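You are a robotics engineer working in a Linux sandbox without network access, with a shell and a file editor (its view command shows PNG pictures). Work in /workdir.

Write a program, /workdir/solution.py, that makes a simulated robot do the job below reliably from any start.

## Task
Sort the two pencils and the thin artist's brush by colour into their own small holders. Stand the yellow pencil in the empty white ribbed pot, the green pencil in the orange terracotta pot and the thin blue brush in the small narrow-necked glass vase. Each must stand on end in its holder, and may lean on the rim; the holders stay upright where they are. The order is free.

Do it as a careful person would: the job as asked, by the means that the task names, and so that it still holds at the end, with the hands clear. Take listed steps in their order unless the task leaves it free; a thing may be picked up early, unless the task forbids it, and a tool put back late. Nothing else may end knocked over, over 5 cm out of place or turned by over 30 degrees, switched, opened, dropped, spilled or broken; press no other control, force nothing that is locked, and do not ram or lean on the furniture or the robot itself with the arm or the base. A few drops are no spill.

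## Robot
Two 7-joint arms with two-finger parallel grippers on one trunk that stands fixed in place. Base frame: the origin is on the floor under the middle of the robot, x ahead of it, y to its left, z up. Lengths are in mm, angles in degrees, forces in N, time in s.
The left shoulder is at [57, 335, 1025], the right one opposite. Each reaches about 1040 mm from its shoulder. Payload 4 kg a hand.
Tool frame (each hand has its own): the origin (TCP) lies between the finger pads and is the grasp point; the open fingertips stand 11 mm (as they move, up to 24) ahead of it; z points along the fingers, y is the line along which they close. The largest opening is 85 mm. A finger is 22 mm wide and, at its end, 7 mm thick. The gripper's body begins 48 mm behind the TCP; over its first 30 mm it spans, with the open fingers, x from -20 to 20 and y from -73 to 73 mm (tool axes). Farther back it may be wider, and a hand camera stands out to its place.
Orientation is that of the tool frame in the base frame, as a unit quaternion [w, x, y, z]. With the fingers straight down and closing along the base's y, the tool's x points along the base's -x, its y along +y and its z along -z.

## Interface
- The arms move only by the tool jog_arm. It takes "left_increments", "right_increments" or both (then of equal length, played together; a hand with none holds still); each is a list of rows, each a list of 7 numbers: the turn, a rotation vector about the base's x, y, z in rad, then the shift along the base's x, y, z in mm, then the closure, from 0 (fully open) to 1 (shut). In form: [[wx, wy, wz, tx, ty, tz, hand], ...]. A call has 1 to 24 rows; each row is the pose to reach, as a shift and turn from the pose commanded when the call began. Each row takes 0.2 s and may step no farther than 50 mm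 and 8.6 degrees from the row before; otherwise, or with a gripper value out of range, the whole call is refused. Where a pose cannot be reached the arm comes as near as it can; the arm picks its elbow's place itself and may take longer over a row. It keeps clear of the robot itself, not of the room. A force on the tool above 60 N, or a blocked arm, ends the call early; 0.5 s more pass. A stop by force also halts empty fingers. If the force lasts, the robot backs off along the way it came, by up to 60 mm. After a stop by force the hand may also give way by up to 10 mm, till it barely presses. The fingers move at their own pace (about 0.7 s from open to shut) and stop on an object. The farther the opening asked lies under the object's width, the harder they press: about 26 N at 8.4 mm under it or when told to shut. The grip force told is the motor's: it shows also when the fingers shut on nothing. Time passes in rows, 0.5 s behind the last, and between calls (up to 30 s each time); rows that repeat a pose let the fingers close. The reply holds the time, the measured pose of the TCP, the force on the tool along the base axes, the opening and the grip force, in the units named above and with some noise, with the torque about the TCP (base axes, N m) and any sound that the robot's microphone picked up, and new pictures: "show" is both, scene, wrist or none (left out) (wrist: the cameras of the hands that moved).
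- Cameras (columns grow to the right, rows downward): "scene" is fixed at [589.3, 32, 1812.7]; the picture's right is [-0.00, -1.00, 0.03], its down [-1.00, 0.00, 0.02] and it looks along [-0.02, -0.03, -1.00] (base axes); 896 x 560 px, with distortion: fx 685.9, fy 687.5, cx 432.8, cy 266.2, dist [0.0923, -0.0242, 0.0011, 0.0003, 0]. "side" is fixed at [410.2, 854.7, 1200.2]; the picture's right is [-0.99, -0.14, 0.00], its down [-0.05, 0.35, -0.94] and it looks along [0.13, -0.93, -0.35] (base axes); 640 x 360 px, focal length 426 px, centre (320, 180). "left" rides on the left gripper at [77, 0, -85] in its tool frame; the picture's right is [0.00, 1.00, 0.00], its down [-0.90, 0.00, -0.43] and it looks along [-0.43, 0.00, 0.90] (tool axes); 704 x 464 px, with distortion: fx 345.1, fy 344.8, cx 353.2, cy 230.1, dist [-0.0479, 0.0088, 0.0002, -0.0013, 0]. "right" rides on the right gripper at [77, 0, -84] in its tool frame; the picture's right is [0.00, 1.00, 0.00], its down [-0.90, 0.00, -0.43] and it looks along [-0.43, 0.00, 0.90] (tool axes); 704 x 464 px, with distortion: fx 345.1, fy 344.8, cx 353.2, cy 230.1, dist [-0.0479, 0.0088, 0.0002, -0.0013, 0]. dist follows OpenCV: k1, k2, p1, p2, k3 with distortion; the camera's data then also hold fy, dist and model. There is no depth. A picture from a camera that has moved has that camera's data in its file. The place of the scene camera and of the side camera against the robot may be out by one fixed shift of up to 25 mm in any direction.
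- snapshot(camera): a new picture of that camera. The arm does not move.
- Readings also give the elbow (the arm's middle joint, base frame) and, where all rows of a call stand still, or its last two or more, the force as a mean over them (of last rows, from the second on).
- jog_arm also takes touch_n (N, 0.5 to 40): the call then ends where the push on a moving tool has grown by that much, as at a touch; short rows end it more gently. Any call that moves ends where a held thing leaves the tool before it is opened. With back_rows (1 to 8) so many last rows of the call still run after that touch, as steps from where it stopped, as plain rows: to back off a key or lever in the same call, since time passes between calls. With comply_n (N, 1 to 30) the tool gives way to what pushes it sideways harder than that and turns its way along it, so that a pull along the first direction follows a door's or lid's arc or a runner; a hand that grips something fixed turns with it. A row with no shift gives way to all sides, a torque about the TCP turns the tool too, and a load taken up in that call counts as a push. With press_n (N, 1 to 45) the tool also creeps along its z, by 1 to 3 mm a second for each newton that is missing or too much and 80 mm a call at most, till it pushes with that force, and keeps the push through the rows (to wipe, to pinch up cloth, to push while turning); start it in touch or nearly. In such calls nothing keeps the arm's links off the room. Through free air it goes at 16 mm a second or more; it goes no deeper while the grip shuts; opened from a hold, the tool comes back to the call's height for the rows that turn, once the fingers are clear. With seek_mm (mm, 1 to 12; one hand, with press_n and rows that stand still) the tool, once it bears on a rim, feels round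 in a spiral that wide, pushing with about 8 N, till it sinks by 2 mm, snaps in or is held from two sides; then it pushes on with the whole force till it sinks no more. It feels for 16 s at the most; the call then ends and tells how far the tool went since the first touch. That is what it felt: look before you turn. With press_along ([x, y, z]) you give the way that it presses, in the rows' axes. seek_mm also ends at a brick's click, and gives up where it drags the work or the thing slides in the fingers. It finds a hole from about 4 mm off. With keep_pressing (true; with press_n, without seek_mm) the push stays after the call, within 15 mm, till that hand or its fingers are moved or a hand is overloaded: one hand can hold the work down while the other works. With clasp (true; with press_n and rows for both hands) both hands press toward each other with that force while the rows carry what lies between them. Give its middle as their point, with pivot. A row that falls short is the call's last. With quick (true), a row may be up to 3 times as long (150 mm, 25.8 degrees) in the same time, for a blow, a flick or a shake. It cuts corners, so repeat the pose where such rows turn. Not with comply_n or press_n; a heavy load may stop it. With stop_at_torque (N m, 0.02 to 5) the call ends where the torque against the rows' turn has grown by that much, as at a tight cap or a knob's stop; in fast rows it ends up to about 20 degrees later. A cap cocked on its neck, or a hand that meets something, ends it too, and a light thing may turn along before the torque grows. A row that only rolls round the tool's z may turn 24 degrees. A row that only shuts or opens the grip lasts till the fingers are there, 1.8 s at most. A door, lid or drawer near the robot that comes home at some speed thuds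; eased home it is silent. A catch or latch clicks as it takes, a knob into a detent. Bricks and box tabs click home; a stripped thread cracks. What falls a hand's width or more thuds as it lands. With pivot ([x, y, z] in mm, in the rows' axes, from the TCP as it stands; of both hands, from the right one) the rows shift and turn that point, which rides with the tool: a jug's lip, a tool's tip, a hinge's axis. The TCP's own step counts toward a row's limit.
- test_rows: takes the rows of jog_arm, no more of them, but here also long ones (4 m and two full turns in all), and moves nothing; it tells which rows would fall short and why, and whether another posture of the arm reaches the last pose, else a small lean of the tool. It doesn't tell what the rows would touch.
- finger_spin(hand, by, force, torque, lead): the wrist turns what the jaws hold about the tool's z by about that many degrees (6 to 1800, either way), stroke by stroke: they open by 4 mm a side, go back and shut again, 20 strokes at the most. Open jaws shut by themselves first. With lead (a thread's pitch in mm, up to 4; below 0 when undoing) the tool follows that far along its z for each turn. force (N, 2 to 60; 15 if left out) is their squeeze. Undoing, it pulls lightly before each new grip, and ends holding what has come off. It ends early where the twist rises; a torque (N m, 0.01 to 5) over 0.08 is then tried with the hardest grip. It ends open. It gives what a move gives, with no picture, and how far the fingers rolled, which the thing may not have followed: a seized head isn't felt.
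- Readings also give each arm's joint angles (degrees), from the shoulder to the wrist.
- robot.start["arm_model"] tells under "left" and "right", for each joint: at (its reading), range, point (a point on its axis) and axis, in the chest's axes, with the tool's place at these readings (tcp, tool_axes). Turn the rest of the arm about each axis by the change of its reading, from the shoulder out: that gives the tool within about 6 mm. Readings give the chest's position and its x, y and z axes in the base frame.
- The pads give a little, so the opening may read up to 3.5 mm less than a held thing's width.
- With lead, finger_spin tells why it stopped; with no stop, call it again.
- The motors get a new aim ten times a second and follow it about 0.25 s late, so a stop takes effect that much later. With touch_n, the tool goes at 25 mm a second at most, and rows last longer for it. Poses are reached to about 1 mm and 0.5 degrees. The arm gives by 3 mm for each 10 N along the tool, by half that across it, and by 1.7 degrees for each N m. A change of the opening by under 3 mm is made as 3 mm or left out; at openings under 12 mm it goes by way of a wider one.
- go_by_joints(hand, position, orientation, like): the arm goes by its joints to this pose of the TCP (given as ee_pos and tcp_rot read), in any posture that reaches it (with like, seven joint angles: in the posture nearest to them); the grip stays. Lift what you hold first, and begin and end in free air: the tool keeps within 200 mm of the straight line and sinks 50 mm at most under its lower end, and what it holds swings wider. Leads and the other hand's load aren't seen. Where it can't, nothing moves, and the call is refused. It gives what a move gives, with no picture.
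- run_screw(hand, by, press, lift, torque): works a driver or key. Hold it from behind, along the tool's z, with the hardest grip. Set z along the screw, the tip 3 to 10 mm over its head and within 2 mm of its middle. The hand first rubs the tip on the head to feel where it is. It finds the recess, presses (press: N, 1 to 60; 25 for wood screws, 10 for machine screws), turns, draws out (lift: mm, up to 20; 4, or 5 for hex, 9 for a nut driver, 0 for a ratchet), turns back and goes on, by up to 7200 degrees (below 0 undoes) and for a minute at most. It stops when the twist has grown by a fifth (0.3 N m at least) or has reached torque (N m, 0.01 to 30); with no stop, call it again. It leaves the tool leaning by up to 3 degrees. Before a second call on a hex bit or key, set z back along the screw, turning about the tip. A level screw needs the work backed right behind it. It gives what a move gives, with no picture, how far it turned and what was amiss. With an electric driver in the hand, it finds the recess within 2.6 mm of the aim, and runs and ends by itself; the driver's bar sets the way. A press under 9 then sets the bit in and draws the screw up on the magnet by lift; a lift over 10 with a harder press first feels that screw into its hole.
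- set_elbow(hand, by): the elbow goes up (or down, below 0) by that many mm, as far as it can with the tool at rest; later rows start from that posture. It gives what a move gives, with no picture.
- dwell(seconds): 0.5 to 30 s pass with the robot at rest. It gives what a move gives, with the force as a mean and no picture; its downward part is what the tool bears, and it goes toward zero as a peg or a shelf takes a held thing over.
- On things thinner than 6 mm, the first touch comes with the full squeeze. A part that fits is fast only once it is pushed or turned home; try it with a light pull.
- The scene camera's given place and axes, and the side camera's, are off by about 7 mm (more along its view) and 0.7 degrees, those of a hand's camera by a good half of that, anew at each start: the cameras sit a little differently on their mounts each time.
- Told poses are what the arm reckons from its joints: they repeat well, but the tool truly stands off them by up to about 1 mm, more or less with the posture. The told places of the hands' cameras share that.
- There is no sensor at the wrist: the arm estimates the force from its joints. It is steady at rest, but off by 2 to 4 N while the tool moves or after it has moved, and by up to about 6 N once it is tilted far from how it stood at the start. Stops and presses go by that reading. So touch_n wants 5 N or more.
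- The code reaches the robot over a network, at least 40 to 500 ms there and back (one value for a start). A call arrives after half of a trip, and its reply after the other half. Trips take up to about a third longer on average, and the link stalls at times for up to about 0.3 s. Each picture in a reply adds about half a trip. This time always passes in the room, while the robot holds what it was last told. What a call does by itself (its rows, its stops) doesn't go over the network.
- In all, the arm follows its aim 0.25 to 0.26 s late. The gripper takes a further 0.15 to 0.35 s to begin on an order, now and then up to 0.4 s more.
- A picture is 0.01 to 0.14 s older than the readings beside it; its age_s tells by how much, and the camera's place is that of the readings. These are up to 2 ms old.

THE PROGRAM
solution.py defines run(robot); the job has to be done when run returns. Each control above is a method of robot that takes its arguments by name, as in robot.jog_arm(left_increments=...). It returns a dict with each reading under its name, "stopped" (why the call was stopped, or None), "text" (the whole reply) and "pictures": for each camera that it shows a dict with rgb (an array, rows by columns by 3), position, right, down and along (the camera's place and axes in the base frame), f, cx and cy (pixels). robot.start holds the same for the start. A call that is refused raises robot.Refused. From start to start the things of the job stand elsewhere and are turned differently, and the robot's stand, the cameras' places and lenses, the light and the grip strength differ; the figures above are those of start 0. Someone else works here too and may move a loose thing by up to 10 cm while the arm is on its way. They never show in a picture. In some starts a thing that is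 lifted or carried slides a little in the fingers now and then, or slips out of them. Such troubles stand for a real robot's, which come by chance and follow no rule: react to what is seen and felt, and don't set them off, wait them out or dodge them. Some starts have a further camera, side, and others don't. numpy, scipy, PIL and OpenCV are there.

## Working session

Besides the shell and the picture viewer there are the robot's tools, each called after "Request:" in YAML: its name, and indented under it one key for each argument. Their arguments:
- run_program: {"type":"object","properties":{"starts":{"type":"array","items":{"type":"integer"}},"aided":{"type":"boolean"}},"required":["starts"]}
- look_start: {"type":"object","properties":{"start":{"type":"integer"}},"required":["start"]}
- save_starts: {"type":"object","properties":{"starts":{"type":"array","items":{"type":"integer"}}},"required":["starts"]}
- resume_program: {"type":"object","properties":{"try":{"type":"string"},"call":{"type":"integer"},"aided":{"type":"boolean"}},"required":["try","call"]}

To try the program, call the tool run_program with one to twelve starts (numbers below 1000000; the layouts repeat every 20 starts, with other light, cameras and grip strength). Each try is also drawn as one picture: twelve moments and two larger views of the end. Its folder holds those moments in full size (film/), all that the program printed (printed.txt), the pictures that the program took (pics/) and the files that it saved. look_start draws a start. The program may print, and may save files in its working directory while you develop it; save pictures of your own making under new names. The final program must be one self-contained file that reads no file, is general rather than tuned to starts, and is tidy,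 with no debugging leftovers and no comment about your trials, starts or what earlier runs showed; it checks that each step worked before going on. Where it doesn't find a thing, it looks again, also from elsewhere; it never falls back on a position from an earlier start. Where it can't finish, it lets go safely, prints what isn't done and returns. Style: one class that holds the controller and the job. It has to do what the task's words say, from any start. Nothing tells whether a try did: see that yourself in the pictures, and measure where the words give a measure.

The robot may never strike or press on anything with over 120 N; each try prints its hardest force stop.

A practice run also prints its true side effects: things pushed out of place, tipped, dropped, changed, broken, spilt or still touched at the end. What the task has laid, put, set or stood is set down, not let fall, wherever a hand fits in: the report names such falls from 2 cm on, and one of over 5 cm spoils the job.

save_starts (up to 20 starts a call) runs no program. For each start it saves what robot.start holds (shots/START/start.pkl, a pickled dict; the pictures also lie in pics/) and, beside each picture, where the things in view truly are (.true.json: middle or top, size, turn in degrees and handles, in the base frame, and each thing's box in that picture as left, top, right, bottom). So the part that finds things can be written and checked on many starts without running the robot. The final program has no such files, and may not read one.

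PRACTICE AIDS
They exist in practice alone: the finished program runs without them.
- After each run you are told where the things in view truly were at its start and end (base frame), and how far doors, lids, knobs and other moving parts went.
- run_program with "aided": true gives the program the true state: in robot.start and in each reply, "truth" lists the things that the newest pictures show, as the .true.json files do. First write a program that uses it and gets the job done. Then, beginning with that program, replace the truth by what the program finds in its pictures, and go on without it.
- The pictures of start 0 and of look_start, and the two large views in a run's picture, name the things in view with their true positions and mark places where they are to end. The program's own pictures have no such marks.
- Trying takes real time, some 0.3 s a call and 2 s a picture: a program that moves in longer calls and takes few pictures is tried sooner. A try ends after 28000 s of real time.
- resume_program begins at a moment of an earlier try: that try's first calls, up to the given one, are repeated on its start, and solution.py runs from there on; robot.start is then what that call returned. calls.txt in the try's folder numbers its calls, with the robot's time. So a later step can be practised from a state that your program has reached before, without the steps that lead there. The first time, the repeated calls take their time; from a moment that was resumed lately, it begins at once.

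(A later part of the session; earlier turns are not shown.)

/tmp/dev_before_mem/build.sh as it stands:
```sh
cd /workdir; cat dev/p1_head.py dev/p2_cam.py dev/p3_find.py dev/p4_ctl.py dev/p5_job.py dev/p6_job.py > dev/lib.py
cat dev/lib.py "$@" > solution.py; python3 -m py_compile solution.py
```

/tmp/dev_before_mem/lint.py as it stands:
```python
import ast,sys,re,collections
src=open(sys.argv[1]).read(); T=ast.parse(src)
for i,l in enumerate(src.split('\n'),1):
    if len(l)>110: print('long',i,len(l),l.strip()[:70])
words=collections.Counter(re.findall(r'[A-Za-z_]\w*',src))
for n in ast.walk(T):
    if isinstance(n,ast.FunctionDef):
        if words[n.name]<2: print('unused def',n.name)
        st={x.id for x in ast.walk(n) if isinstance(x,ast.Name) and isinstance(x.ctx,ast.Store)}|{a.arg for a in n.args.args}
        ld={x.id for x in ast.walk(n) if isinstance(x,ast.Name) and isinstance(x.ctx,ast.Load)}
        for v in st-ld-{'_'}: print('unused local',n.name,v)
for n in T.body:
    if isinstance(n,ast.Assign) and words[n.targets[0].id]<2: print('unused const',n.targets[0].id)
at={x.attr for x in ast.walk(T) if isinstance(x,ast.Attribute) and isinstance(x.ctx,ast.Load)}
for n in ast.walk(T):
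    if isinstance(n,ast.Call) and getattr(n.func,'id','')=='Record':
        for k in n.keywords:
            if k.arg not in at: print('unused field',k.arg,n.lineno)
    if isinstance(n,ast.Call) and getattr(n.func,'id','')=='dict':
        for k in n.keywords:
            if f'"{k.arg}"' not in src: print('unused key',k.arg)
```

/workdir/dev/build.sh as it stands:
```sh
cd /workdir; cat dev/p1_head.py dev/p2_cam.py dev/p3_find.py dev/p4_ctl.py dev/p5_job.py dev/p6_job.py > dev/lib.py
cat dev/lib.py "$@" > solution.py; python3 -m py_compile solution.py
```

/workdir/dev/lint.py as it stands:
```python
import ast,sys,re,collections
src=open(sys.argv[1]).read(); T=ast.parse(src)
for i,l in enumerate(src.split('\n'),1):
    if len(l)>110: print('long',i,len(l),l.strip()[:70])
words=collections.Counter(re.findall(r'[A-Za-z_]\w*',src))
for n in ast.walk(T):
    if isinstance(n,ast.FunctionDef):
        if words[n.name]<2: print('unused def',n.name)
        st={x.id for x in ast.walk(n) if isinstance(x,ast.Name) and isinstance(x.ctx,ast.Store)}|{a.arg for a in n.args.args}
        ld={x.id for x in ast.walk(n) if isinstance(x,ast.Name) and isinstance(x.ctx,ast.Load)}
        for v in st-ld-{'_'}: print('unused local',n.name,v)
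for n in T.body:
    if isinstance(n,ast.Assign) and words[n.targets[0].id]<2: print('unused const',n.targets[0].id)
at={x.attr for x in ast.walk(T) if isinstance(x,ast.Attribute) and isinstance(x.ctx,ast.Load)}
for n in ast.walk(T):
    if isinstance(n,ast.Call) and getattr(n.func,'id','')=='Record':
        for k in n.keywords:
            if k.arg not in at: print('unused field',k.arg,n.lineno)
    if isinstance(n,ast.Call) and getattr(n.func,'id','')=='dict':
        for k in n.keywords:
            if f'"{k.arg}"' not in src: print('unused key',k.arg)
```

```bash
cd /workdir && cat dev/p5_job.py
```

```text
    # ------------------------------------------------------------------------ planning

    @staticmethod
    def grip_pose(stick, lying, flipped, tilt):
        """Pose of the hand with its fingertips on the table round the stick, and the hold
        that this gives. The hand leans by tilt toward the end that will be the upper one."""
        way = -lying.way if flipped else lying.way
        tip = lying.blunt + lying.way * stick["length"] * flipped
        reach = stick["grip"] - 6 * flipped
        rot = hand_axes(bearing(way), -tilt)
        corner = np.array([PAD_HALF, 0, FINGERTIP])
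        p = tip + way * (reach + PAD_HALF * max(1 - tilt / 30, 0.3)) - rot @ corner
        p[2] = TABLE - (rot @ corner)[2]
        return p, rot, Record(stick=stick, flipped=flipped, tip=(tip - p) @ rot, way=way @ rot,
                              reach=(p + rot @ PINCH_AT - tip) @ way, loose=False)

    def stand_poses(self, hold, holder, rot):
        """Tool positions with the stick's tip level with the rim, and on the holder's floor."""
        aside = holder["offset"] * unit((rot @ hold.way) * (1, 1, 0))
        entry = self.rims[holder["name"]] + aside - rot @ hold.tip
        return entry, entry - (holder["rim"] - holder["floor"]) * UP

    def plan_stand(self, hand, hold, holder):
        """Ways to hold the stick over and in its holder: tool axes, first posture and cost."""
        pitch = np.degrees(np.arctan2(hold.way[0], -hold.way[2]))
        rot, extra = [], []
        for yaw in range(-180, 180, 12):
            for toward in (0, 45, -45, 90, -90, 180) if holder["lean"] else (0,):
                rot.append(turn(heading(yaw + toward + 90), holder["lean"]) @ hand_axes(yaw, pitch))
                extra.append(abs(toward) / 120)
        rot = np.array(rot)
        entry, down = self.stand_poses(hold, holder, rot)
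        above, back = entry + holder["headroom"] * UP, down - 55 * rot[:, :, 2]
        q, cost = self.rate(hand, [(above, rot, 8), (down, rot, RELEASE), (back, rot, RELEASE),
                                   (back + 60 * UP, rot, FULL_OPENING)])
        return rot, q[0], cost + extra

    def plan_pick(self, stick, lying, holder):
        """Grips on a lying stick from which it can be stood in its holder, the best first."""
        plans = []
        for hand in SIDE:
            for flipped in (False, True)[:1 + stick["reversible"]]:
                for tilt in (0, 10, 20, 30):
                    p, rot, hold = self.grip_pose(stick, lying, flipped, tilt)
                    stages = [((p + HOVER * UP)[None], rot[None], FULL_OPENING), (p[None], rot[None], PINCH)]
                    q, cost = self.rate(hand, stages)
                    if not np.isfinite(cost[0]):
                        continue
                    _, ends, costs = self.plan_stand(hand, hold, holder)
                    total = cost[0] + (costs + (((ends - q[0]) / 150) ** 2).sum(-1)).min()
                    total += ((tilt - 17) / 12) ** 2 + 4 * flipped
                    if np.isfinite(total):
                        plans.append(Record(hand=hand, flipped=flipped, tilt=tilt, hover=q[0, 0], cost=total))
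        return sorted(plans, key=lambda plan: plan.cost)

    def plan_fetch(self, stick, place):
        """Any grips on a stick, however it lies or leans, the best first."""
        level = unit(np.cross(UP, place.way + (1e-6, 0, 0)))
        poses, extra = [], []
        for along, side, tilt, roll in itertools.product(
                np.linspace(30, stick["length"] - 30, 9), (1, -1), (-25, 0, 20, 35, 50),
                (0,) if place.flat else range(-180, 180, 30)):
            rot = np.column_stack([side * place.way, -side * level, np.cross(level, place.way)])
            rot = turn(place.way, roll) @ rot @ turn([0, 1, 0], -tilt)
            p = place.blunt + along * place.way - rot @ PINCH_AT * (1 if place.flat else 0.6)
            lift = max(TABLE - self.lowest_point(p, rot, 0 if place.flat else 8), 0)
            if place.flat or lift < 8:
                poses.append((p + (TABLE - self.lowest_point(p, rot, 0) if place.flat else lift) * UP, rot))
                extra.append(((along - 0.6 * stick["length"]) / 45) ** 2 + ((tilt - 12) / 20) ** 2)
        if not poses:
            return []
        p, rot = (np.array(part) for part in zip(*poses))
        plans = []
        for hand in SIDE:
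            stages = [(p - 75 * rot[:, :, 2], rot, FETCH), (p, rot, FETCH), (p + 120 * UP, rot, 8)]
            q, cost = self.rate(hand, stages)
            plans += [Record(hand=hand, p=p[i], rot=rot[i], hover=q[0, i], cost=cost[i] + extra[i])
                      for i in np.nonzero(np.isfinite(cost))[0]]
        return sorted(plans, key=lambda plan: plan.cost)

    @staticmethod
    def lowest_point(p, rot, half_opening):
        return p[2] + FINGERTIP * rot[2, 2] - PAD_HALF * abs(rot[2, 0]) - half_opening * abs(rot[2, 1])

    def plan_lay(self, hand, holder):
        """Poses that lay the held stick on a free part of the table, the best first; for the
        first of them it is made sure that the stick can be stood in its holder from there."""
        hold = self.held[hand]
        stick, points = hold.stick, self.stick_points(hold)
        others = self.other_sticks(stick)
        level = np.clip(np.degrees(np.arctan2(hold.way[0], -hold.way[2])) % 180 - 90, -45, 45)
        droop = max(-(points @ hand_axes(0, level)[2]).min() - FINGERTIP, 0)
        plans = []
        for x, y, yaw in itertools.product((90, 130, 170), range(-280, 330, 60), range(0, 360, 30)):
            rot = hand_axes(yaw, level)
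            p = np.array([self.front + x, y, 0]) - rot @ points[4]
            p[2] += TABLE - self.lowest_point(p, rot, 0)
            laid = p + points @ rot.T
            gap = min([self.room_gap(laid).min(), 3 * (laid[:, 0].min() - self.front + 25)]
                      + [2 * np.linalg.norm(laid[:, None] - other, axis=-1).min() for other in others])
            if gap > 50:
                cost = max(150 - gap, 0) / 20 + abs(y - self.rims[holder["name"]][1]) / 300
                plans.append(Record(p=p, rot=rot, laid=laid[::-1] if hold.flipped else laid, cost=cost))
        if not plans:
            return []
        p, rot = np.array([plan.p for plan in plans]), np.array([plan.rot for plan in plans])
        q, costs = self.rate(hand, [(p + (HOVER + droop) * UP, rot, 8), (p, rot, PINCH)])
        for plan, hover, cost in zip(plans, q[0], costs):
            plan.hover, plan.cost = hover, plan.cost + cost + (((hover - self.joints(hand)) / 150) ** 2).sum()
        plans = sorted((plan for plan in plans if np.isfinite(plan.cost)), key=lambda plan: plan.cost)
        for plan in plans[:24:3]:
            lying = Record(blunt=plan.laid[0], way=unit(plan.laid[-1] - plan.laid[0]))
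            if self.plan_pick(stick, lying, holder):
                return [plan] + plans
        return plans

    def plan_watch(self, hand, targets, heights, other, facing=None, keep_off=()):
        """Postures from which a hand's camera sees the targets past the other arm, the best first.

        facing is the normal of a plane that must not be seen edge on; keep_off lists shifts
        that the other arm is yet to make."""
        azimuth, height, distance, roll = (a.ravel() for a in np.meshgrid(
            np.arange(0, 360, 20), heights, (270, 350, 450, 580), (-45, 0, 45)))
        aimed = turn(UP, azimuth) @ turn([0, 1, 0], height)
        rot = aimed @ turn([1, 0, 0], roll) @ hand_axes(0, 103)
        eyes = targets.mean(0) - aimed[:, :, 0] * distance[:, None]
        extra = (distance / 330) ** 2 + (roll / 70) ** 2
        if facing is not None:
            squarely = np.abs(aimed[:, :, 0] @ facing)
            extra += np.where(squarely < 0.4, np.inf, 6 * (1 - squarely) ** 2)
        shares = np.linspace(0, 0.94, 25)[:, None, None]
        lines = eyes[:, None, None] + shares * (targets - eyes[:, None, None])
        for centre, radius in zip(other[0][6:31], other[1][6:31]):
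            extra[np.linalg.norm(lines - centre, axis=-1).min((1, 2)) < radius] = np.inf
        keep = np.isfinite(extra) & (self.room_gap(lines[:, :21]).min((1, 2)) > 3)
        if not keep.any():
            return []
        p, rot = (eyes - rot @ CAMERA_AT)[keep], rot[keep]
        (q,), cost = self.rate(hand, [(p, rot, FULL_OPENING)], other)
        cost += extra[keep] + (((q - self.joints(hand)) / 250) ** 2).sum(-1)
        elbows = forward(self.arms[hand], q)[2][:, 3]
        centres, sizes = arm_spheres(self.arms[hand], p, rot, elbows, FULL_OPENING)
        for shift in keep_off:
            for centre, radius in zip(other[0] + shift, other[1]):
                cost[(np.linalg.norm(centres - centre, axis=-1) - sizes).min(1) < radius + 30] = np.inf
        return [Record(q=q[i], cost=cost[i]) for i in np.argsort(cost) if np.isfinite(cost[i])]

    def plan_aim(self, hand, holder, q):
        """Postures for the other arm to watch the stick, held in posture q, go into its holder."""
        p, rot = forward(self.arms[hand], q)[:2]
        points = p + self.stick_points(self.held[hand]) @ rot.T
        targets = np.array([self.rims[holder["name"]] + 5 * UP, points[0], points[5]])
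        descent = (holder["floor"] - holder["rim"] - holder["headroom"]) * UP
        return self.plan_watch(OTHER[hand], targets, (35, 45, 55), self.body(hand, q), rot[:, 1],
                               [descent / 2, descent, descent - 60 * rot[:, 2]])

    def plan_carry(self, hand, holder, failed):
        """Ways to hold the stick over its holder in the other camera's sight, the best first.

        failed lists the directions of the fingers with which it has gone wrong."""
        rot, q, cost = self.plan_stand(hand, self.held[hand], holder)
        cost += (((q - self.joints(hand)) / 150) ** 2).sum(-1)
        for way in failed:
            cost += 2 * (rot[:, :, 2] @ way > np.cos(np.radians(20)))
        plans = []
        while np.isfinite(cost.min()) and len(plans) < 6:
            i = cost.argmin()
            spots = self.plan_aim(hand, holder, q[i])
            if spots:
                plans.append(Record(q=q[i], rot=rot[i], cost=cost[i] + spots[0].cost))
            cost[rot[:, :, 2] @ rot[i, :, 2] > np.cos(np.radians(15))] = np.inf
        return sorted(plans, key=lambda plan: plan.cost)
```

```bash
cd /workdir && cat dev/p6_job.py
```

```text
    # ------------------------------------------------------------------------ looking

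    def overview(self):
        """Pictures of the table with both arms out of the way; follows holders that moved."""
        for hand in SIDE:
            self.park(hand)
        views = [self.look(camera) for camera in CAMERAS]
        for _, holder in JOBS:
            self.follow_holder(views, holder)
        return views

    def follow_holder(self, views, holder):
        """Update a holder's place from new views. Tells whether they show it."""
        known = self.rims.get(holder["name"])
        if known is not None:
            rim = find_rim(views, holder, known, reach=8)
            if rim is not None and np.linalg.norm(rim.centre - known) < 4:
                return True
        rim = find_rim(views, holder, known)
        if rim is None or rim.count < 2:
            return False
        self.rims[holder["name"]] = rim.centre
        return True

    def close_views(self, target):
        """Pictures of a place from close by, one from each hand that can get there."""
        views, targets = [], np.array([target, target + 70 * UP])
        for hand in SIDE:
            spots = self.plan_watch(hand, targets, (50, 65), self.body(OTHER[hand]))
            if any(self.swing(hand, spot.q) for spot in spots[:4]):
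                views.append(self.look(hand))
            self.park(hand)
        return views

    @staticmethod
    def places_to_search(last):
        places = SEARCH_PLACES if last is None else [last[:2]] + SEARCH_PLACES
        return [np.array([x, y, TABLE + 60.0]) for x, y in places]

    def locate_holder(self, views, holder):
        """Find a holder, from close by if the views don't show it. Tells whether it was found."""
        if self.follow_holder(views, holder):
            return True
        for place in self.places_to_search(self.rims.get(holder["name"])):
            rim = find_rim(views + self.close_views(place), holder)
            if rim is not None and rim.count >= 2:
                self.rims[holder["name"]] = rim.centre
                return True
        return False

    def locate_stick(self, views, stick):
        """Where a stick lies or leans, from close by if the views don't show it; or None."""
        found, searched = self.lying[stick["name"]], []
        for place in self.places_to_search(self.last_seen.get(stick["name"])):
            if found is None:
                close = self.close_views(place)
                searched += close
                found = (find_agreed(views + searched, stick)
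                         or find_propped(views + close, stick, place, self.other_sticks(stick)))
        return found

    def look_between_fingers(self, hand, stick, lying, flipped):
        """The lying stick's place from close up; None if it isn't where it is expected.

        The end of the paint next to the grip gives the place along it. Where glare hides that
        end or pales the paint, the stick's line alone is taken."""
        view = self.look(hand)
        view.clear[2:-2, 2:-2] = 255
        way = -lying.way if flipped else lying.way
        at = stick["paint"][0 if flipped else 1]
        expected = lying.blunt + lying.way * at
        side = np.cross(UP, way)
        points = grid(expected - 150 * way - 30 * side, way, side, 190, 60)
        plain = next(trace_paint(view, stick, points, expected), None)
        paint = plain or next(trace_paint(view, stick, points, expected, benefit=0.08), None)
        if paint is None:
            return None
        low, high = sorted(paint.ends, key=lambda end: end @ way)
        line, short = unit(high - low), (expected - high) @ way
        if (plain is None or short > 5) and paint.length + short < np.ptp(stick["paint"]) + 25:
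            high = high + line * short
        if np.linalg.norm(high - expected) > 9 or angle_between(line, way) > 6:
            return None
        way = -line if flipped else line
        return Record(blunt=high - way * at, way=way, middle=high + way * (stick["length"] / 2 - at))

    def measure_hold(self, hand, view):
        """Update how the stick sits in the fingers from the other hand's picture.

        It may have turned or slid down; a shorter reach means that its end can't be made out."""
        hold = self.held[hand]
        stick = hold.stick
        p, rot = self.pose(hand)
        points = grid(p + rot @ (-230, 0, -130), rot[:, 2], rot[:, 0], 350, 240)
        paint = next(trace_paint(view, stick, points, p + rot @ PINCH_AT), None)
        if paint is None:
            return False
        ends = (paint.ends - p) @ rot
        far = int(np.linalg.norm(ends - PINCH_AT, axis=1).argmax())
        way = unit(ends[1 - far] - ends[far])
        bare = stick["length"] - stick["paint"][1] if hold.flipped else stick["paint"][0]
        tip = ends[far] - way * bare
        reach, aside = (PINCH_AT - tip) @ way, np.linalg.norm(np.cross(PINCH_AT - tip, way))
        if paint.length < 70 or aside > 18 or reach > stick["length"]:
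            return False
        hold.loose = reach > hold.reach + 25 or angle_between(way, hold.way) > 20
        hold.tip, hold.way = tip - way * max(hold.reach - 3 - reach, 0), way
        return True

    # ------------------------------------------------------------------------ picking

    def reach_for(self, plans):
        """Bring a hand to the start of the first plan that it can get to. Gives that plan."""
        for plan in plans[:6]:
            if self.park(OTHER[plan.hand]) and self.swing(plan.hand, plan.hover):
                return plan
        return None

    def pick(self, stick, lying, plan):
        """Pinch the lying stick under the hand and lift it."""
        hand = plan.hand
        moved = RuntimeError(f"the {stick['name']} is not where it was seen")
        near = [closer for closer in find_lying(self.look(hand), stick, lying.middle)
                if np.linalg.norm(closer.middle - lying.middle) < 15]
        closer = near[0] if near else self.look_between_fingers(hand, stick, lying, plan.flipped)
        if closer is None or angle_between(closer.way, lying.way) > 8:
            raise moved
        p, rot, _ = self.grip_pose(stick, closer, plan.flipped, plan.tilt)
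        self.closure[hand] = 1 - PINCH / FULL_OPENING
        self.glide(hand, (p + 60 * UP, rot), (p + 16 * UP, rot), step=12)
        lying = self.look_between_fingers(hand, stick, closer, plan.flipped)
        if lying is None:
            raise moved
        p, rot, hold = self.grip_pose(stick, lying, plan.flipped, plan.tilt)
        self.glide(hand, (p + 13 * UP, rot), step=6)
        if self.lower(hand, p, rot, 7) > 3:
            raise RuntimeError(f"the fingers did not come down on the table round the {stick['name']}")
        self.fingers(hand, 0)
        if not 3 < self.opening(hand) < 12:
            raise RuntimeError(f"the fingers missed the {stick['name']}")
        self.held[hand] = hold
        self.lift(hand, p, rot)

    def lift(self, hand, p, rot):
        """Raise the stick; one at the table's edge is first brought in, close over the top."""
        points = self.stick_points(self.held[hand]) @ rot.T
        wanted = max(self.front + 90 - (p + points)[:, 0].mean(), 0)
        for inward in np.linspace(wanted, 0, 4):
            low = p + (inward, 0, 14)
            stages = [(at[None], rot[None], 8) for at in (low, low + (HOVER - 14) * UP)]
            cost = self.rate(hand, stages, self.body(OTHER[hand]))[1][0]
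            if cost < 8 and self.room_gap(low + points).min() > 15:
                break
        self.glide(hand, (p + 14 * UP, rot), step=5)
        self.glide(hand, (low, rot), (low + (HOVER - 14) * UP, rot), step=15)

    def lower(self, hand, p, rot, beyond):
        """Go down gently to a touch, at most so far beyond p. Gives the height over p there.

        An early touch counts only when it repeats, since the arm's force reading wanders."""
        height = np.inf
        while self.glide(hand, (p - beyond * UP, rot), step=2.5, touch=6):
            before, height = height, self.pose(hand)[0][2] - p[2]
            if height < 3 or before - height < 1.5:
                return height
        return -beyond

    def fetch(self, stick, place, holder, attempt):
        """Take a stick out of an awkward place by any grip, and lay it where there is room."""
        plans = self.plan_fetch(stick, place)
        plan = self.reach_for(plans[min(2 * attempt, len(plans) // 2):])
        if plan is None:
            raise RuntimeError(f"there is no way to grip the {stick['name']}")
        hand, p, rot = plan.hand, plan.p, plan.rot
        self.fingers(hand, FETCH)
        self.glide(hand, (p - 12 * rot[:, 2], rot), step=5, touch=8)
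        self.glide(hand, (p, rot), step=2.5, touch=8)
        self.fingers(hand, 0)
        if not 2 < self.opening(hand) < 12:
            raise RuntimeError(f"the fingers missed the {stick['name']}")
        p = self.pose(hand)[0]
        self.held[hand] = Record(stick=stick, flipped=False, tip=(place.blunt - p) @ rot, way=place.way @ rot)
        self.glide(hand, (p + 14 * UP, rot), step=5)
        self.glide(hand, (p + 120 * UP, rot), step=12)
        self.lay_down(hand, holder)

    def lay_down(self, hand, holder):
        self.park(OTHER[hand])
        name = self.held[hand].stick["name"]
        for plan in self.plan_lay(hand, holder)[:8]:
            if self.swing(hand, plan.hover):
                self.glide(hand, (plan.p + 14 * UP, plan.rot), step=5, touch=8)
                self.lower(hand, plan.p, plan.rot, 7)
                self.held[hand], self.last_seen[name] = None, plan.p
                self.withdraw(hand, PINCH)
                return
        raise RuntimeError(f"there is no room to lay the {name} down")

    def withdraw(self, hand, opening):
        """Let go, draw the fingers straight back and rise."""
        self.fingers(hand, opening)
        p, rot = self.pose(hand)
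        self.glide(hand, (p - 55 * rot[:, 2], rot), (p - 55 * rot[:, 2] + 60 * UP, rot), step=12)
        self.fingers(hand, FULL_OPENING)

    # ------------------------------------------------------------------------ standing

    def stand(self, hand, holder):
        """Stand the held stick in its holder; after a hitch, lift it clear and start over.

        One that has worked loose may hang askew between the pads, and has to be gripped anew."""
        failed = []
        while len(failed) < 5 and not self.held[hand].loose:
            try:
                rot = self.carry(hand, holder, failed)
                self.insert(hand, holder, self.aim(hand, holder, rot, len(failed)))
                return
            except RuntimeError as trouble:
                if self.held[hand] is None:
                    raise
                print(f"Lining up again: {trouble}.")
            p, rot = self.pose(hand)
            failed.append(rot[:, 2])
            rise = holder["rim"] + holder["headroom"] - (p + rot @ self.held[hand].tip)[2]
            if rise > 0:
                self.glide(hand, (p + rise * UP, rot), step=8)
            self.park(OTHER[hand])
            self.follow_holder([self.look(camera) for camera in (OTHER[hand], "scene")], holder)
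        raise RuntimeError(f"nothing could be stood in the {holder['name']}")

    def carry(self, hand, holder, failed):
        """Turn the stick upright over its holder. Gives the tool's axes there."""
        for plan in self.plan_carry(hand, holder, failed):
            if self.swing(hand, plan.q):
                return plan.rot
        raise RuntimeError(f"there is no way to the {holder['name']}")

    def aim(self, hand, holder, rot, attempt):
        """Line the stick up over the mouth by the other hand's camera. Gives the tool's axes."""
        hold, helper = self.held[hand], OTHER[hand]
        wanted = rot @ hold.way
        spots = self.plan_aim(hand, holder, self.joints(hand))
        if not any(self.swing(helper, spot.q) for spot in spots[min(3 * attempt, len(spots) // 2):][:4]):
            raise RuntimeError(f"there is no view of the {holder['name']}")
        for play in np.linspace(1, 1.75, 6) * holder["play"]:
            view = self.look(helper)
            self.rims[holder["name"]] = self.check_rim(view, holder, 12)
            if not self.measure_hold(hand, view):
                break
            if hold.loose:
                raise RuntimeError(f"the {hold.stick['name']} has worked loose in the fingers")
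            rot = Rotation.align_vectors([wanted], [rot @ hold.way])[0].as_matrix() @ rot
            above = self.stand_poses(hold, holder, rot)[0] + 16 * UP
            p, now = self.pose(hand)
            miss = above + rot @ hold.tip - p - now @ hold.tip
            askew = angle_between(now @ hold.way, wanted)
            if max(np.linalg.norm(miss * (1, 1, 0.3)), askew) < play:
                return rot
            lift = min(np.linalg.norm(miss[:2]), 20) * UP
            self.glide(hand, (above + lift, rot), (above, rot), step=8)
        raise RuntimeError(f"the {hold.stick['name']} could not be lined up with the {holder['name']}")

    def check_rim(self, view, holder, tolerance):
        """The rim's middle in this view, which has to show it where it is known to be."""
        known = self.rims[holder["name"]]
        rim = find_rim([view], holder, known, reach=12)
        if rim is None or np.linalg.norm(rim.centre - known) > tolerance:
            raise RuntimeError(f"the {holder['name']} is not where it was seen")
        return rim.centre

    def insert(self, hand, holder, rot):
        """Lower the stick till it stands on the holder's floor, let go and draw back."""
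        hold = self.held[hand]
        entry, down = self.stand_poses(hold, holder, rot)
        if self.lower(hand, entry - 15 * UP, rot, 0) > 3:
            raise RuntimeError(f"the {hold.stick['name']} met the rim of the {holder['name']}")
        self.check_rim(self.look(OTHER[hand]), holder, 5)
        self.glide(hand, (down + 20 * UP, rot), step=5, touch=6)
        if not -14 < self.lower(hand, down, rot, 15) < 18:
            raise RuntimeError(f"the {hold.stick['name']} did not meet the floor of the {holder['name']}")
        p, rot = self.pose(hand)
        self.standing[hold.stick["name"]] = tuple(p + self.stick_points(hold)[[0, -1]] @ rot.T)
        self.held[hand], self.last_seen[hold.stick["name"]] = None, p
        self.fingers(hand, LOOSE)  # The stick settles while the fingers still fence it in.
        self.withdraw(hand, RELEASE)

    def confirm(self, views, stick, holder):
        """Tell whether the views show the stick standing in the holder, and note how."""
        found = holder["name"] in self.rims and find_standing(views, stick, holder, self.rims[holder["name"]])
        if found:
            self.standing[stick["name"]] = found
        return bool(found)

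    def inspect(self, views, stick, holder):
        """Tell whether the stick stands in its holder, looking closer if that is in doubt."""
        name = stick["name"]
        self.lying[name] = None
        if self.confirm(views, stick, holder):
            return True
        self.lying[name] = find_agreed(views, stick)
        if self.lying[name] is not None:
            self.last_seen[name] = self.lying[name].middle
        elif holder["name"] in self.rims:
            if self.confirm(views + self.close_views(self.rims[holder["name"]]), stick, holder):
                return True
        self.standing.pop(name, None)
        return False

    # ------------------------------------------------------------------------ the whole job

    def sort(self, views, stick, holder):
        """One go at a stick: into its holder or, if no grip allows that, to a better place."""
        attempt = self.tries[stick["name"]]
        place = self.locate_stick(views, stick) if self.locate_holder(views, holder) else None
        self.tries[stick["name"]] += 1 if place else ATTEMPTS // 2 + 1
        if place is None:
            raise RuntimeError(f"the {stick['name']} or the {holder['name']} is nowhere to be seen")
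        direct = place.flat and attempt % 5 < 4
        plan = self.reach_for(self.plan_pick(stick, place, holder)) if direct else None
        if plan is None:
            self.fetch(stick, place, holder, attempt)
        else:
            self.pick(stick, place, plan)
            self.stand(plan.hand, holder)

    def free_hands(self):
        """Put down what is held and bring both hands, open, to a safe height."""
        for hand in SIDE:
            if self.held[hand] is not None:
                self.lay_down(hand, next(holder for stick, holder in JOBS if stick is self.held[hand].stick))
            elif self.pose(hand)[0][2] < TABLE + 180 and self.opening(hand) < 80:
                self.withdraw(hand, PINCH)
            elif self.opening(hand) < 80:
                self.fingers(hand, FULL_OPENING)

    def give_up(self):
        """Set down what a hand still holds right where it is, and take the hands away."""
        for hand in SIDE:
            with contextlib.suppress(RuntimeError, self.robot.Refused):
                if self.held[hand] is not None:
                    p, rot = self.pose(hand)
                    self.glide(hand, (np.r_[p[:2], TABLE], rot), step=4, touch=6)
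                    self.held[hand] = None
                    self.withdraw(hand, PINCH)
                self.park(hand)

    def work(self):
        undone = JOBS
        for _ in range(len(JOBS) * ATTEMPTS + 3):
            try:
                self.free_hands()
                if self.clutter is None:
                    self.survey()
                views = self.overview()
                undone = [job for job in JOBS if not self.inspect(views, *job)]
                left = [job for job in undone if self.tries[job[0]["name"]] < ATTEMPTS]
                if not left:
                    break
                self.sort(views, *min(left, key=lambda job: self.tries[job[0]["name"]] // 3))
            except (RuntimeError, ValueError, self.robot.Refused) as trouble:
                print(f"Trying again: {trouble}.")
        if undone:
            self.give_up()
        for stick, holder in undone:
            print(f"Not done: the {stick['name']} does not stand in the {holder['name']}.")
```

```bash
cd /workdir && cat dev/dbg.py dev/trace.py; ls runs/04[678]_start606; sed -n 130,150p runs/045_start606/calls.txt | cut -c1-200
```

```text
import pickle, time, builtins
DET=open('detail.txt','w')
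def print(*a):
    builtins.print(*a,file=DET,flush=True)
    if str(a[0]).startswith(('Not done',)): builtins.print(*a)
LOG=[]; FORCES=[]
_look=Sorter.look; _note=Sorter.note; _survey=Sorter.survey; _go=Sorter.go; _mc=Sorter.map_clutter
np.set_printoptions(suppress=True,linewidth=200,precision=1)
def slim(v):
    d=dict(vars(v)); d['rgb']=cv2.imencode('.png',d['rgb'])[1]; del d['clear']; return d
def dlook(s,c):
    r=s.robot.snapshot(camera=c); v=make_view(r['pictures'][c],c); mount(v,s.mounts[c]); v.gain=s.gains[c]
    v.truth=r.get('truth'); v.poses={h:s.pose(h) for h in SIDE}; v.n=len(LOG); v.clock=s.clock
    v.held={h:None if s.held[h] is None else dict(vars(s.held[h])) for h in SIDE}; v.rims=dict(s.rims)
    v.tag=sys._getframe(1).f_code.co_name
    LOG.append(v); return v
def dnote(s,r):
    s.clock=r.get('clock',getattr(s,'clock',0)); s.reply=r
    if r.get('stopped'): print('   STOP',s.clock,r['stopped'])
    return _note(s,r)
def dgo(s,h,q):
    t=s.clock
    try: _go(s,h,q)
    except s.robot.Refused as e: print('   REFUSED',h,q,e); raise
    FORCES.append(round(float(np.linalg.norm(s.readings[h+'_force'])),1))
    if np.abs(s.joints(h)-q).max()>30: print('   go differs',h,q,s.joints(h))
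def dsurvey(s):
    t=time.process_time(); _survey(s)
    for v in LOG: mount(v,s.mounts[v.camera]); v.gain=s.gains[v.camera]
    print('survey',s.clock,'cpu',round(time.process_time()-t),{k:v for k,v in s.rims.items()})
def dmc(s,P):
    _mc(s,P); np.savez_compressed('clutter.npz',c=s.clutter.astype(np.float16))
import sys
Sorter.look=dlook; Sorter.note=dnote; Sorter.go=dgo; Sorter.survey=dsurvey; Sorter.map_clutter=dmc
def run(robot):
    s=Sorter(robot)
    try: s.work()
    finally:
        import resource; print('peak MB',resource.getrusage(0).ru_maxrss//1024,'cpu',round(time.process_time())); print('forces',sorted(FORCES)[-5:])
        pickle.dump(dict(views=[slim(v) for v in LOG],survey=[slim(v) for v in getattr(s,'survey_views',[])],rims=s.rims,mounts=s.mounts),open('log.pkl','wb'))

def tr(T):
    return [[int(x) for x in t['centre']] for t in T or [] if t['name'] in('pencil','art brush') and t['centre'][2]>900]
def wrapm(name,fmt):
    f=getattr(Sorter,name)
    def g(s,*a,**k):
        try: r=f(s,*a,**k)
        except RuntimeError as e: print(f' {s.clock} {name} raised {e}'); raise
        print(f' {s.clock} {name}',fmt(s,a,r)); return r
    setattr(Sorter,name,g)
def hs(s,h):
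    H=s.held[h]
    if H is None: return None
    p,R=s.pose(h); return f'w={s.opening(h)} tip {H.tip[::2]} ang {np.degrees(np.arctan2(H.way[0],-H.way[2])):.1f} mid {p+R@(H.tip+H.way*H.stick["length"]/2)}'
LY=lambda r: r and f'{r.middle} {bearing(r.way):.1f} up {np.degrees(np.arcsin(r.way[2])):.0f}'
wrapm('locate_stick',lambda s,a,r:(a[1]['tint'],LY(r)))
wrapm('plan_pick',lambda s,a,r:[(p.hand[0],int(p.flipped),p.tilt,round(float(p.cost),1)) for p in r[:4]])
wrapm('lower',lambda s,a,r:(round(float(r),1),s.readings[a[0]+'_force']))
wrapm('check_rim',lambda s,a,r:r)
wrapm('pick',lambda s,a,r:(a[2].hand,s.readings[a[2].hand+'_grip_force'],hs(s,a[2].hand)))
wrapm('fetch',lambda s,a,r:'ok')
wrapm('close_views',lambda s,a,r:(a[0],[v.n for v in r]))
wrapm('plan_fetch',lambda s,a,r:(len(r),[(p.hand[0],p.p,p.rot[:,2],round(float(p.cost),1)) for p in r[:2]]))
wrapm('plan_lay',lambda s,a,r:(len(r),[(p.p,round(float(p.cost),1)) for p in r[:2]]))
wrapm('carry',lambda s,a,r:(hs(s,a[0]),r[:,2].round(2).tolist()))
wrapm('measure_hold',lambda s,a,r:(r,hs(s,a[0]),tr(a[1].truth),a[1].n))
wrapm('confirm',lambda s,a,r:(a[1]['tint'],r and (np.mean(s.standing[a[1]['name']],0),round(angle_between(np.diff(s.standing[a[1]['name']],axis=0)[0],UP)))))
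_n2=Sorter.note
def n3(s,r):
    if r.get('stopped') and 'as much as was asked' in r['stopped']:
        s.clock=r['clock']; return _note(s,r)
    return _n2(s,r)
Sorter.note=n3
runs/046_start606:
calls.txt
film.png
p_left.png
p_right.png
p_scene.png
printed.txt
solution.py

runs/047_start606:
calls.txt
film.png
p_left.png
p_right.png
p_scene.png
printed.txt
solution.py

runs/048_start606:
calls.txt
detail.txt
film.png
log.pkl
printed.txt
solution.py
130 339.4 s go_by_joints
131 339.8 s snapshot
132 342.4 s jog_arm
133 342.7 s snapshot
134 343.9 s jog_arm
135 346.3 s jog_arm
136 348.9 s jog_arm
137 350.4 s jog_arm
138 352.6 s jog_arm
139 356.8 s go_by_joints
140 360.3 s go_by_joints
141 362.0 s go_by_joints
142 364.9 s go_by_joints
143 365.2 s snapshot
144 371.1 s jog_arm
145 372.5 s jog_arm
146 372.8 s snapshot
147 374.9 s jog_arm
148 375.2 s snapshot
149 376.6 s jog_arm
150 376.9 s snapshot
```

Request:
resume_program:
  try: "045_start606"
  call: 142

```text
start 606: the program ran to its end; ended at 497 s after 55 calls; force stops 0; side effects: none; picture: runs/049_start606/film.png
truly, at the start (base frame, mm): pencil middle [565.0, 241.0, 764.0], turned 178.0 degrees; ribbed pot middle [747.0, 105.0, 807.0], turned 59.0 degrees; pencil middle [418.0, 99.0, 764.0], turned -114.0 degrees; spare pot top [730.0, -50.0, 767.0], turned -90.0 degrees; art brush middle [475.0, -79.0, 765.0], turned 15.0 degrees; bud vase top [521.0, -345.0, 772.0], turned -68.0 degrees; bud vase middle [521.0, -345.0, 835.0], turned -68.0 degrees; small moss ball middle [695.0, 335.0, 850.0], turned -90.0 degrees; moss crumb middle [664.0, 253.0, 763.0], turned -22.0 degrees; moss crumb middle [682.0, 203.0, 764.0], turned -59.0 degrees; rubber stamp middle [675.0,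 -320.0, 799.0], turned -90.0 degrees; moss crumb middle [690.0, 265.0, 764.0], turned 2.0 degrees; grey pot middle [695.0, 335.0, 791.0], turned -90.0 degrees; moss crumb middle [720.0, 244.0, 764.0], turned -75.0 degrees; terracotta pot middle [730.0, -50.0, 809.0], turned -90.0 degrees
truly, at the end (base frame, mm): pencil middle [761.0, 147.0, 851.0], turned 79.0 degrees; ribbed pot middle [747.0, 105.0, 807.0], turned 59.0 degrees; pencil middle [769.0, -23.0, 852.0], turned 39.0 degrees; spare pot top [730.0, -50.0, 767.0], turned -90.0 degrees; art brush middle [521.0, -346.0, 885.0], turned -6.0 degrees; bud vase top [521.0, -345.0, 772.0], turned -68.0 degrees; hand vacuum power button middle [716.0, 533.0, 912.0], slid to -0.0 (shut 0.0, open 2.0); bud vase middle [521.0, -345.0, 835.0], turned -68.0 degrees
truly, parts that move: hand vacuum power button slides from 0 (shut) to 2 (open) mm: -0 at the start, -0 to -0 on the way, -0 at the end; ink pad lid turns from 0 (shut) to 172 (open) degrees: 172 at the start, 172 to 172 on the way, 172 at the end; specimen scale tare button slides from 0 (shut) to 2 (open) mm: -0 at the start, -0 to -0 on the way, -0 at the end
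```

```bash
cd /workdir && ls runs/049_start606 && cat runs/049_start606/detail.txt | cut -c1-250
```

```text
calls.txt
detail.txt
film
film.png
log.pkl
pics
printed.txt
solution.py
 368.6 carry ('w=5.6 tip [-157.5   49. ] ang 80.0 mid [ 520.1 -345.  1091.5]', [0.49, -0.85, -0.17])
 370.1 check_rim [ 521.  -344.2  909. ]
 370.1 measure_hold (True, 'w=5.6 tip [-149.3  154.3] ang 44.2 mid [ 539.5 -379.7 1059.4]', [], 0)
Lining up again: the blue brush has worked loose in the fingers.
Trying again: nothing could be stood in the glass vase
 374.5 plan_pick [('r', 0, 20, 3.9), ('l', 0, 10, 4.0), ('l', 0, 30, 4.3), ('r', 0, 30, 4.3)]
 374.5 plan_lay (135, [(array([513.3, -11.1, 784.7]), 2.0), (array([513.3, -11.1, 784.7]), 2.0)])
 390.5 lower (0.2, [0.1, -0.7, 1.6])
 410.9 confirm ('yellow', (array([759.5, 146.4, 851.5]), 9))
 410.9 confirm ('green', (array([768.8, -21.2, 851.9]), 9))
 410.9 confirm ('blue', False)
 410.9 locate_stick ('blue', '[ 452.5 -107.6  764.6] 58.7 up 0')
 410.9 plan_pick [('l', 0, 10, 3.2), ('r', 0, 20, 3.2), ('l', 0, 20, 3.6), ('r', 0, 10, 3.7)]
 434.6 lower (-0.1, [-0.9, -0.2, 2.7])
 441.0 pick ('left', 43.7, 'w=8.3 tip [-157.5   49. ] ang 80.0 mid [ 461.3 -111.1  865. ]')
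 451.1 carry ('w=8.0 tip [-157.5   49. ] ang 80.0 mid [ 520.  -345.4 1092.1]', [0.49, -0.85, -0.17])
 453.9 check_rim [ 520.9 -344.2  909. ]
 453.9 measure_hold (True, 'w=8.0 tip [-151.8   60.4] ang 75.5 mid [ 521.7 -347.4 1095.3]', [], 8)
 457.0 check_rim [ 521.  -344.2  909. ]
 457.0 measure_hold (True, 'w=8.0 tip [-150.8   64. ] ang 74.3 mid [ 521.8 -345.5 1036.4]', [], 9)
 458.9 check_rim [ 520.9 -344.2  909. ]
 458.9 measure_hold (True, 'w=8.0 tip [-150.9   64.1] ang 74.2 mid [ 520.6 -344.7 1037. ]', [], 10)
 462.9 lower (0.0, [0.6, -0.9, 2.2])
 462.9 check_rim [ 521.  -344.2  909. ]
 471.9 lower (0.7, [1.0, -0.6, 2.3])
 495.1 confirm ('yellow', (array([759.5, 146.4, 851.5]), 9))
 495.1 confirm ('green', (array([768.7, -21.6, 851.4]), 11))
 495.1 confirm ('blue', (array([ 522.2, -346.2,  883.9]), 3))
```

View /workdir/runs/049_start606/film.png

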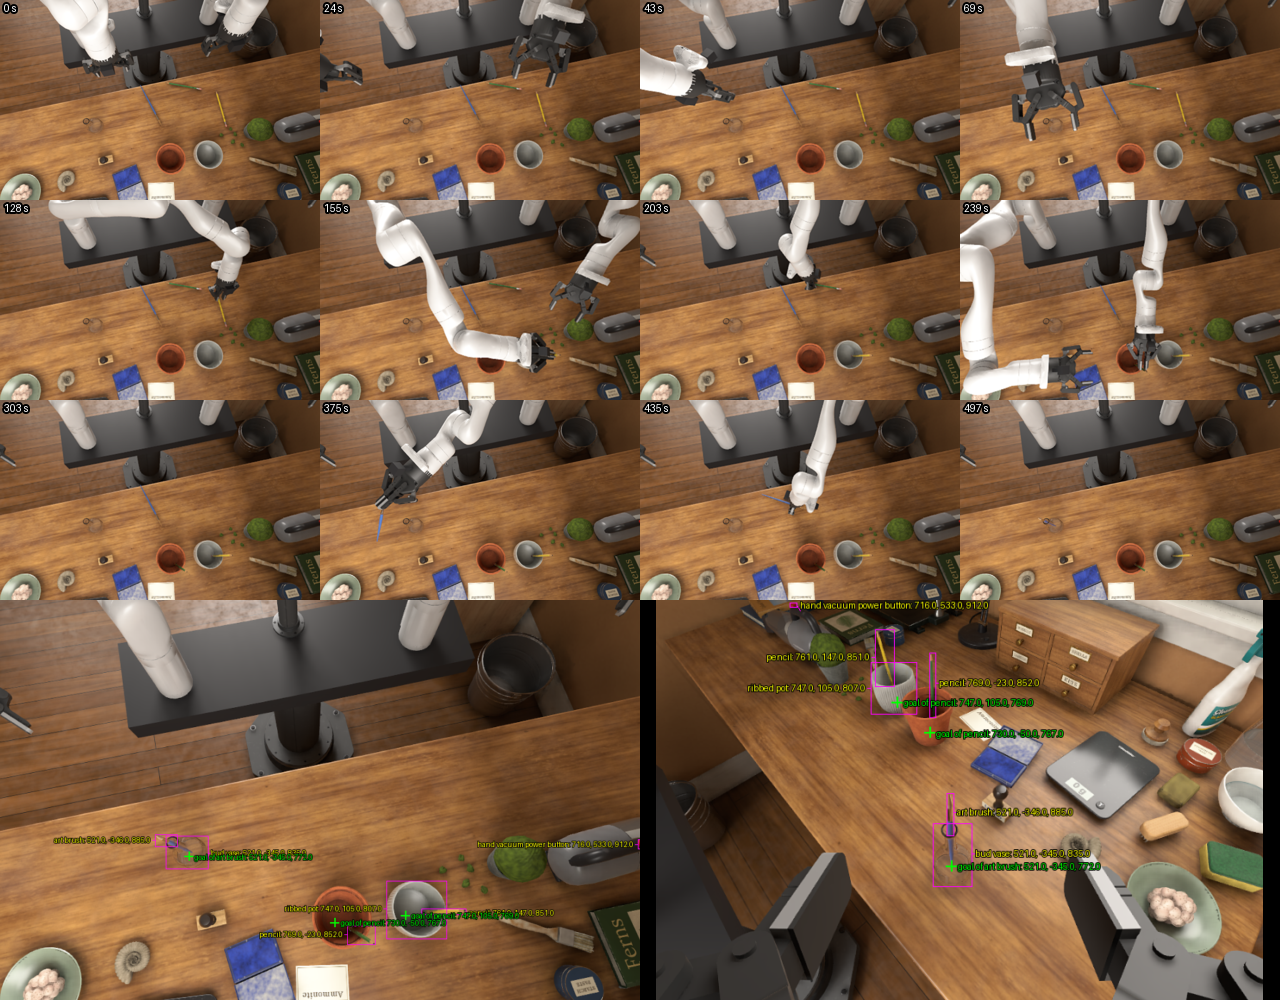

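```bash
cd /workdir && sh dev/build.sh && python3 dev/lint.py solution.py; grep -n "pickle\|truth\|imwrite\|open(" solution.py; wc -l solution.py; cp solution.py dev/candidate4.py; md5sum solution.py; df -h /workdir | tail -1
```

```text
unused def __init__
1547 solution.py
b93881698913aa589d1c69d9ddfaa391  solution.py
/dev/vda        252G  4.3G   77G   6% /
```

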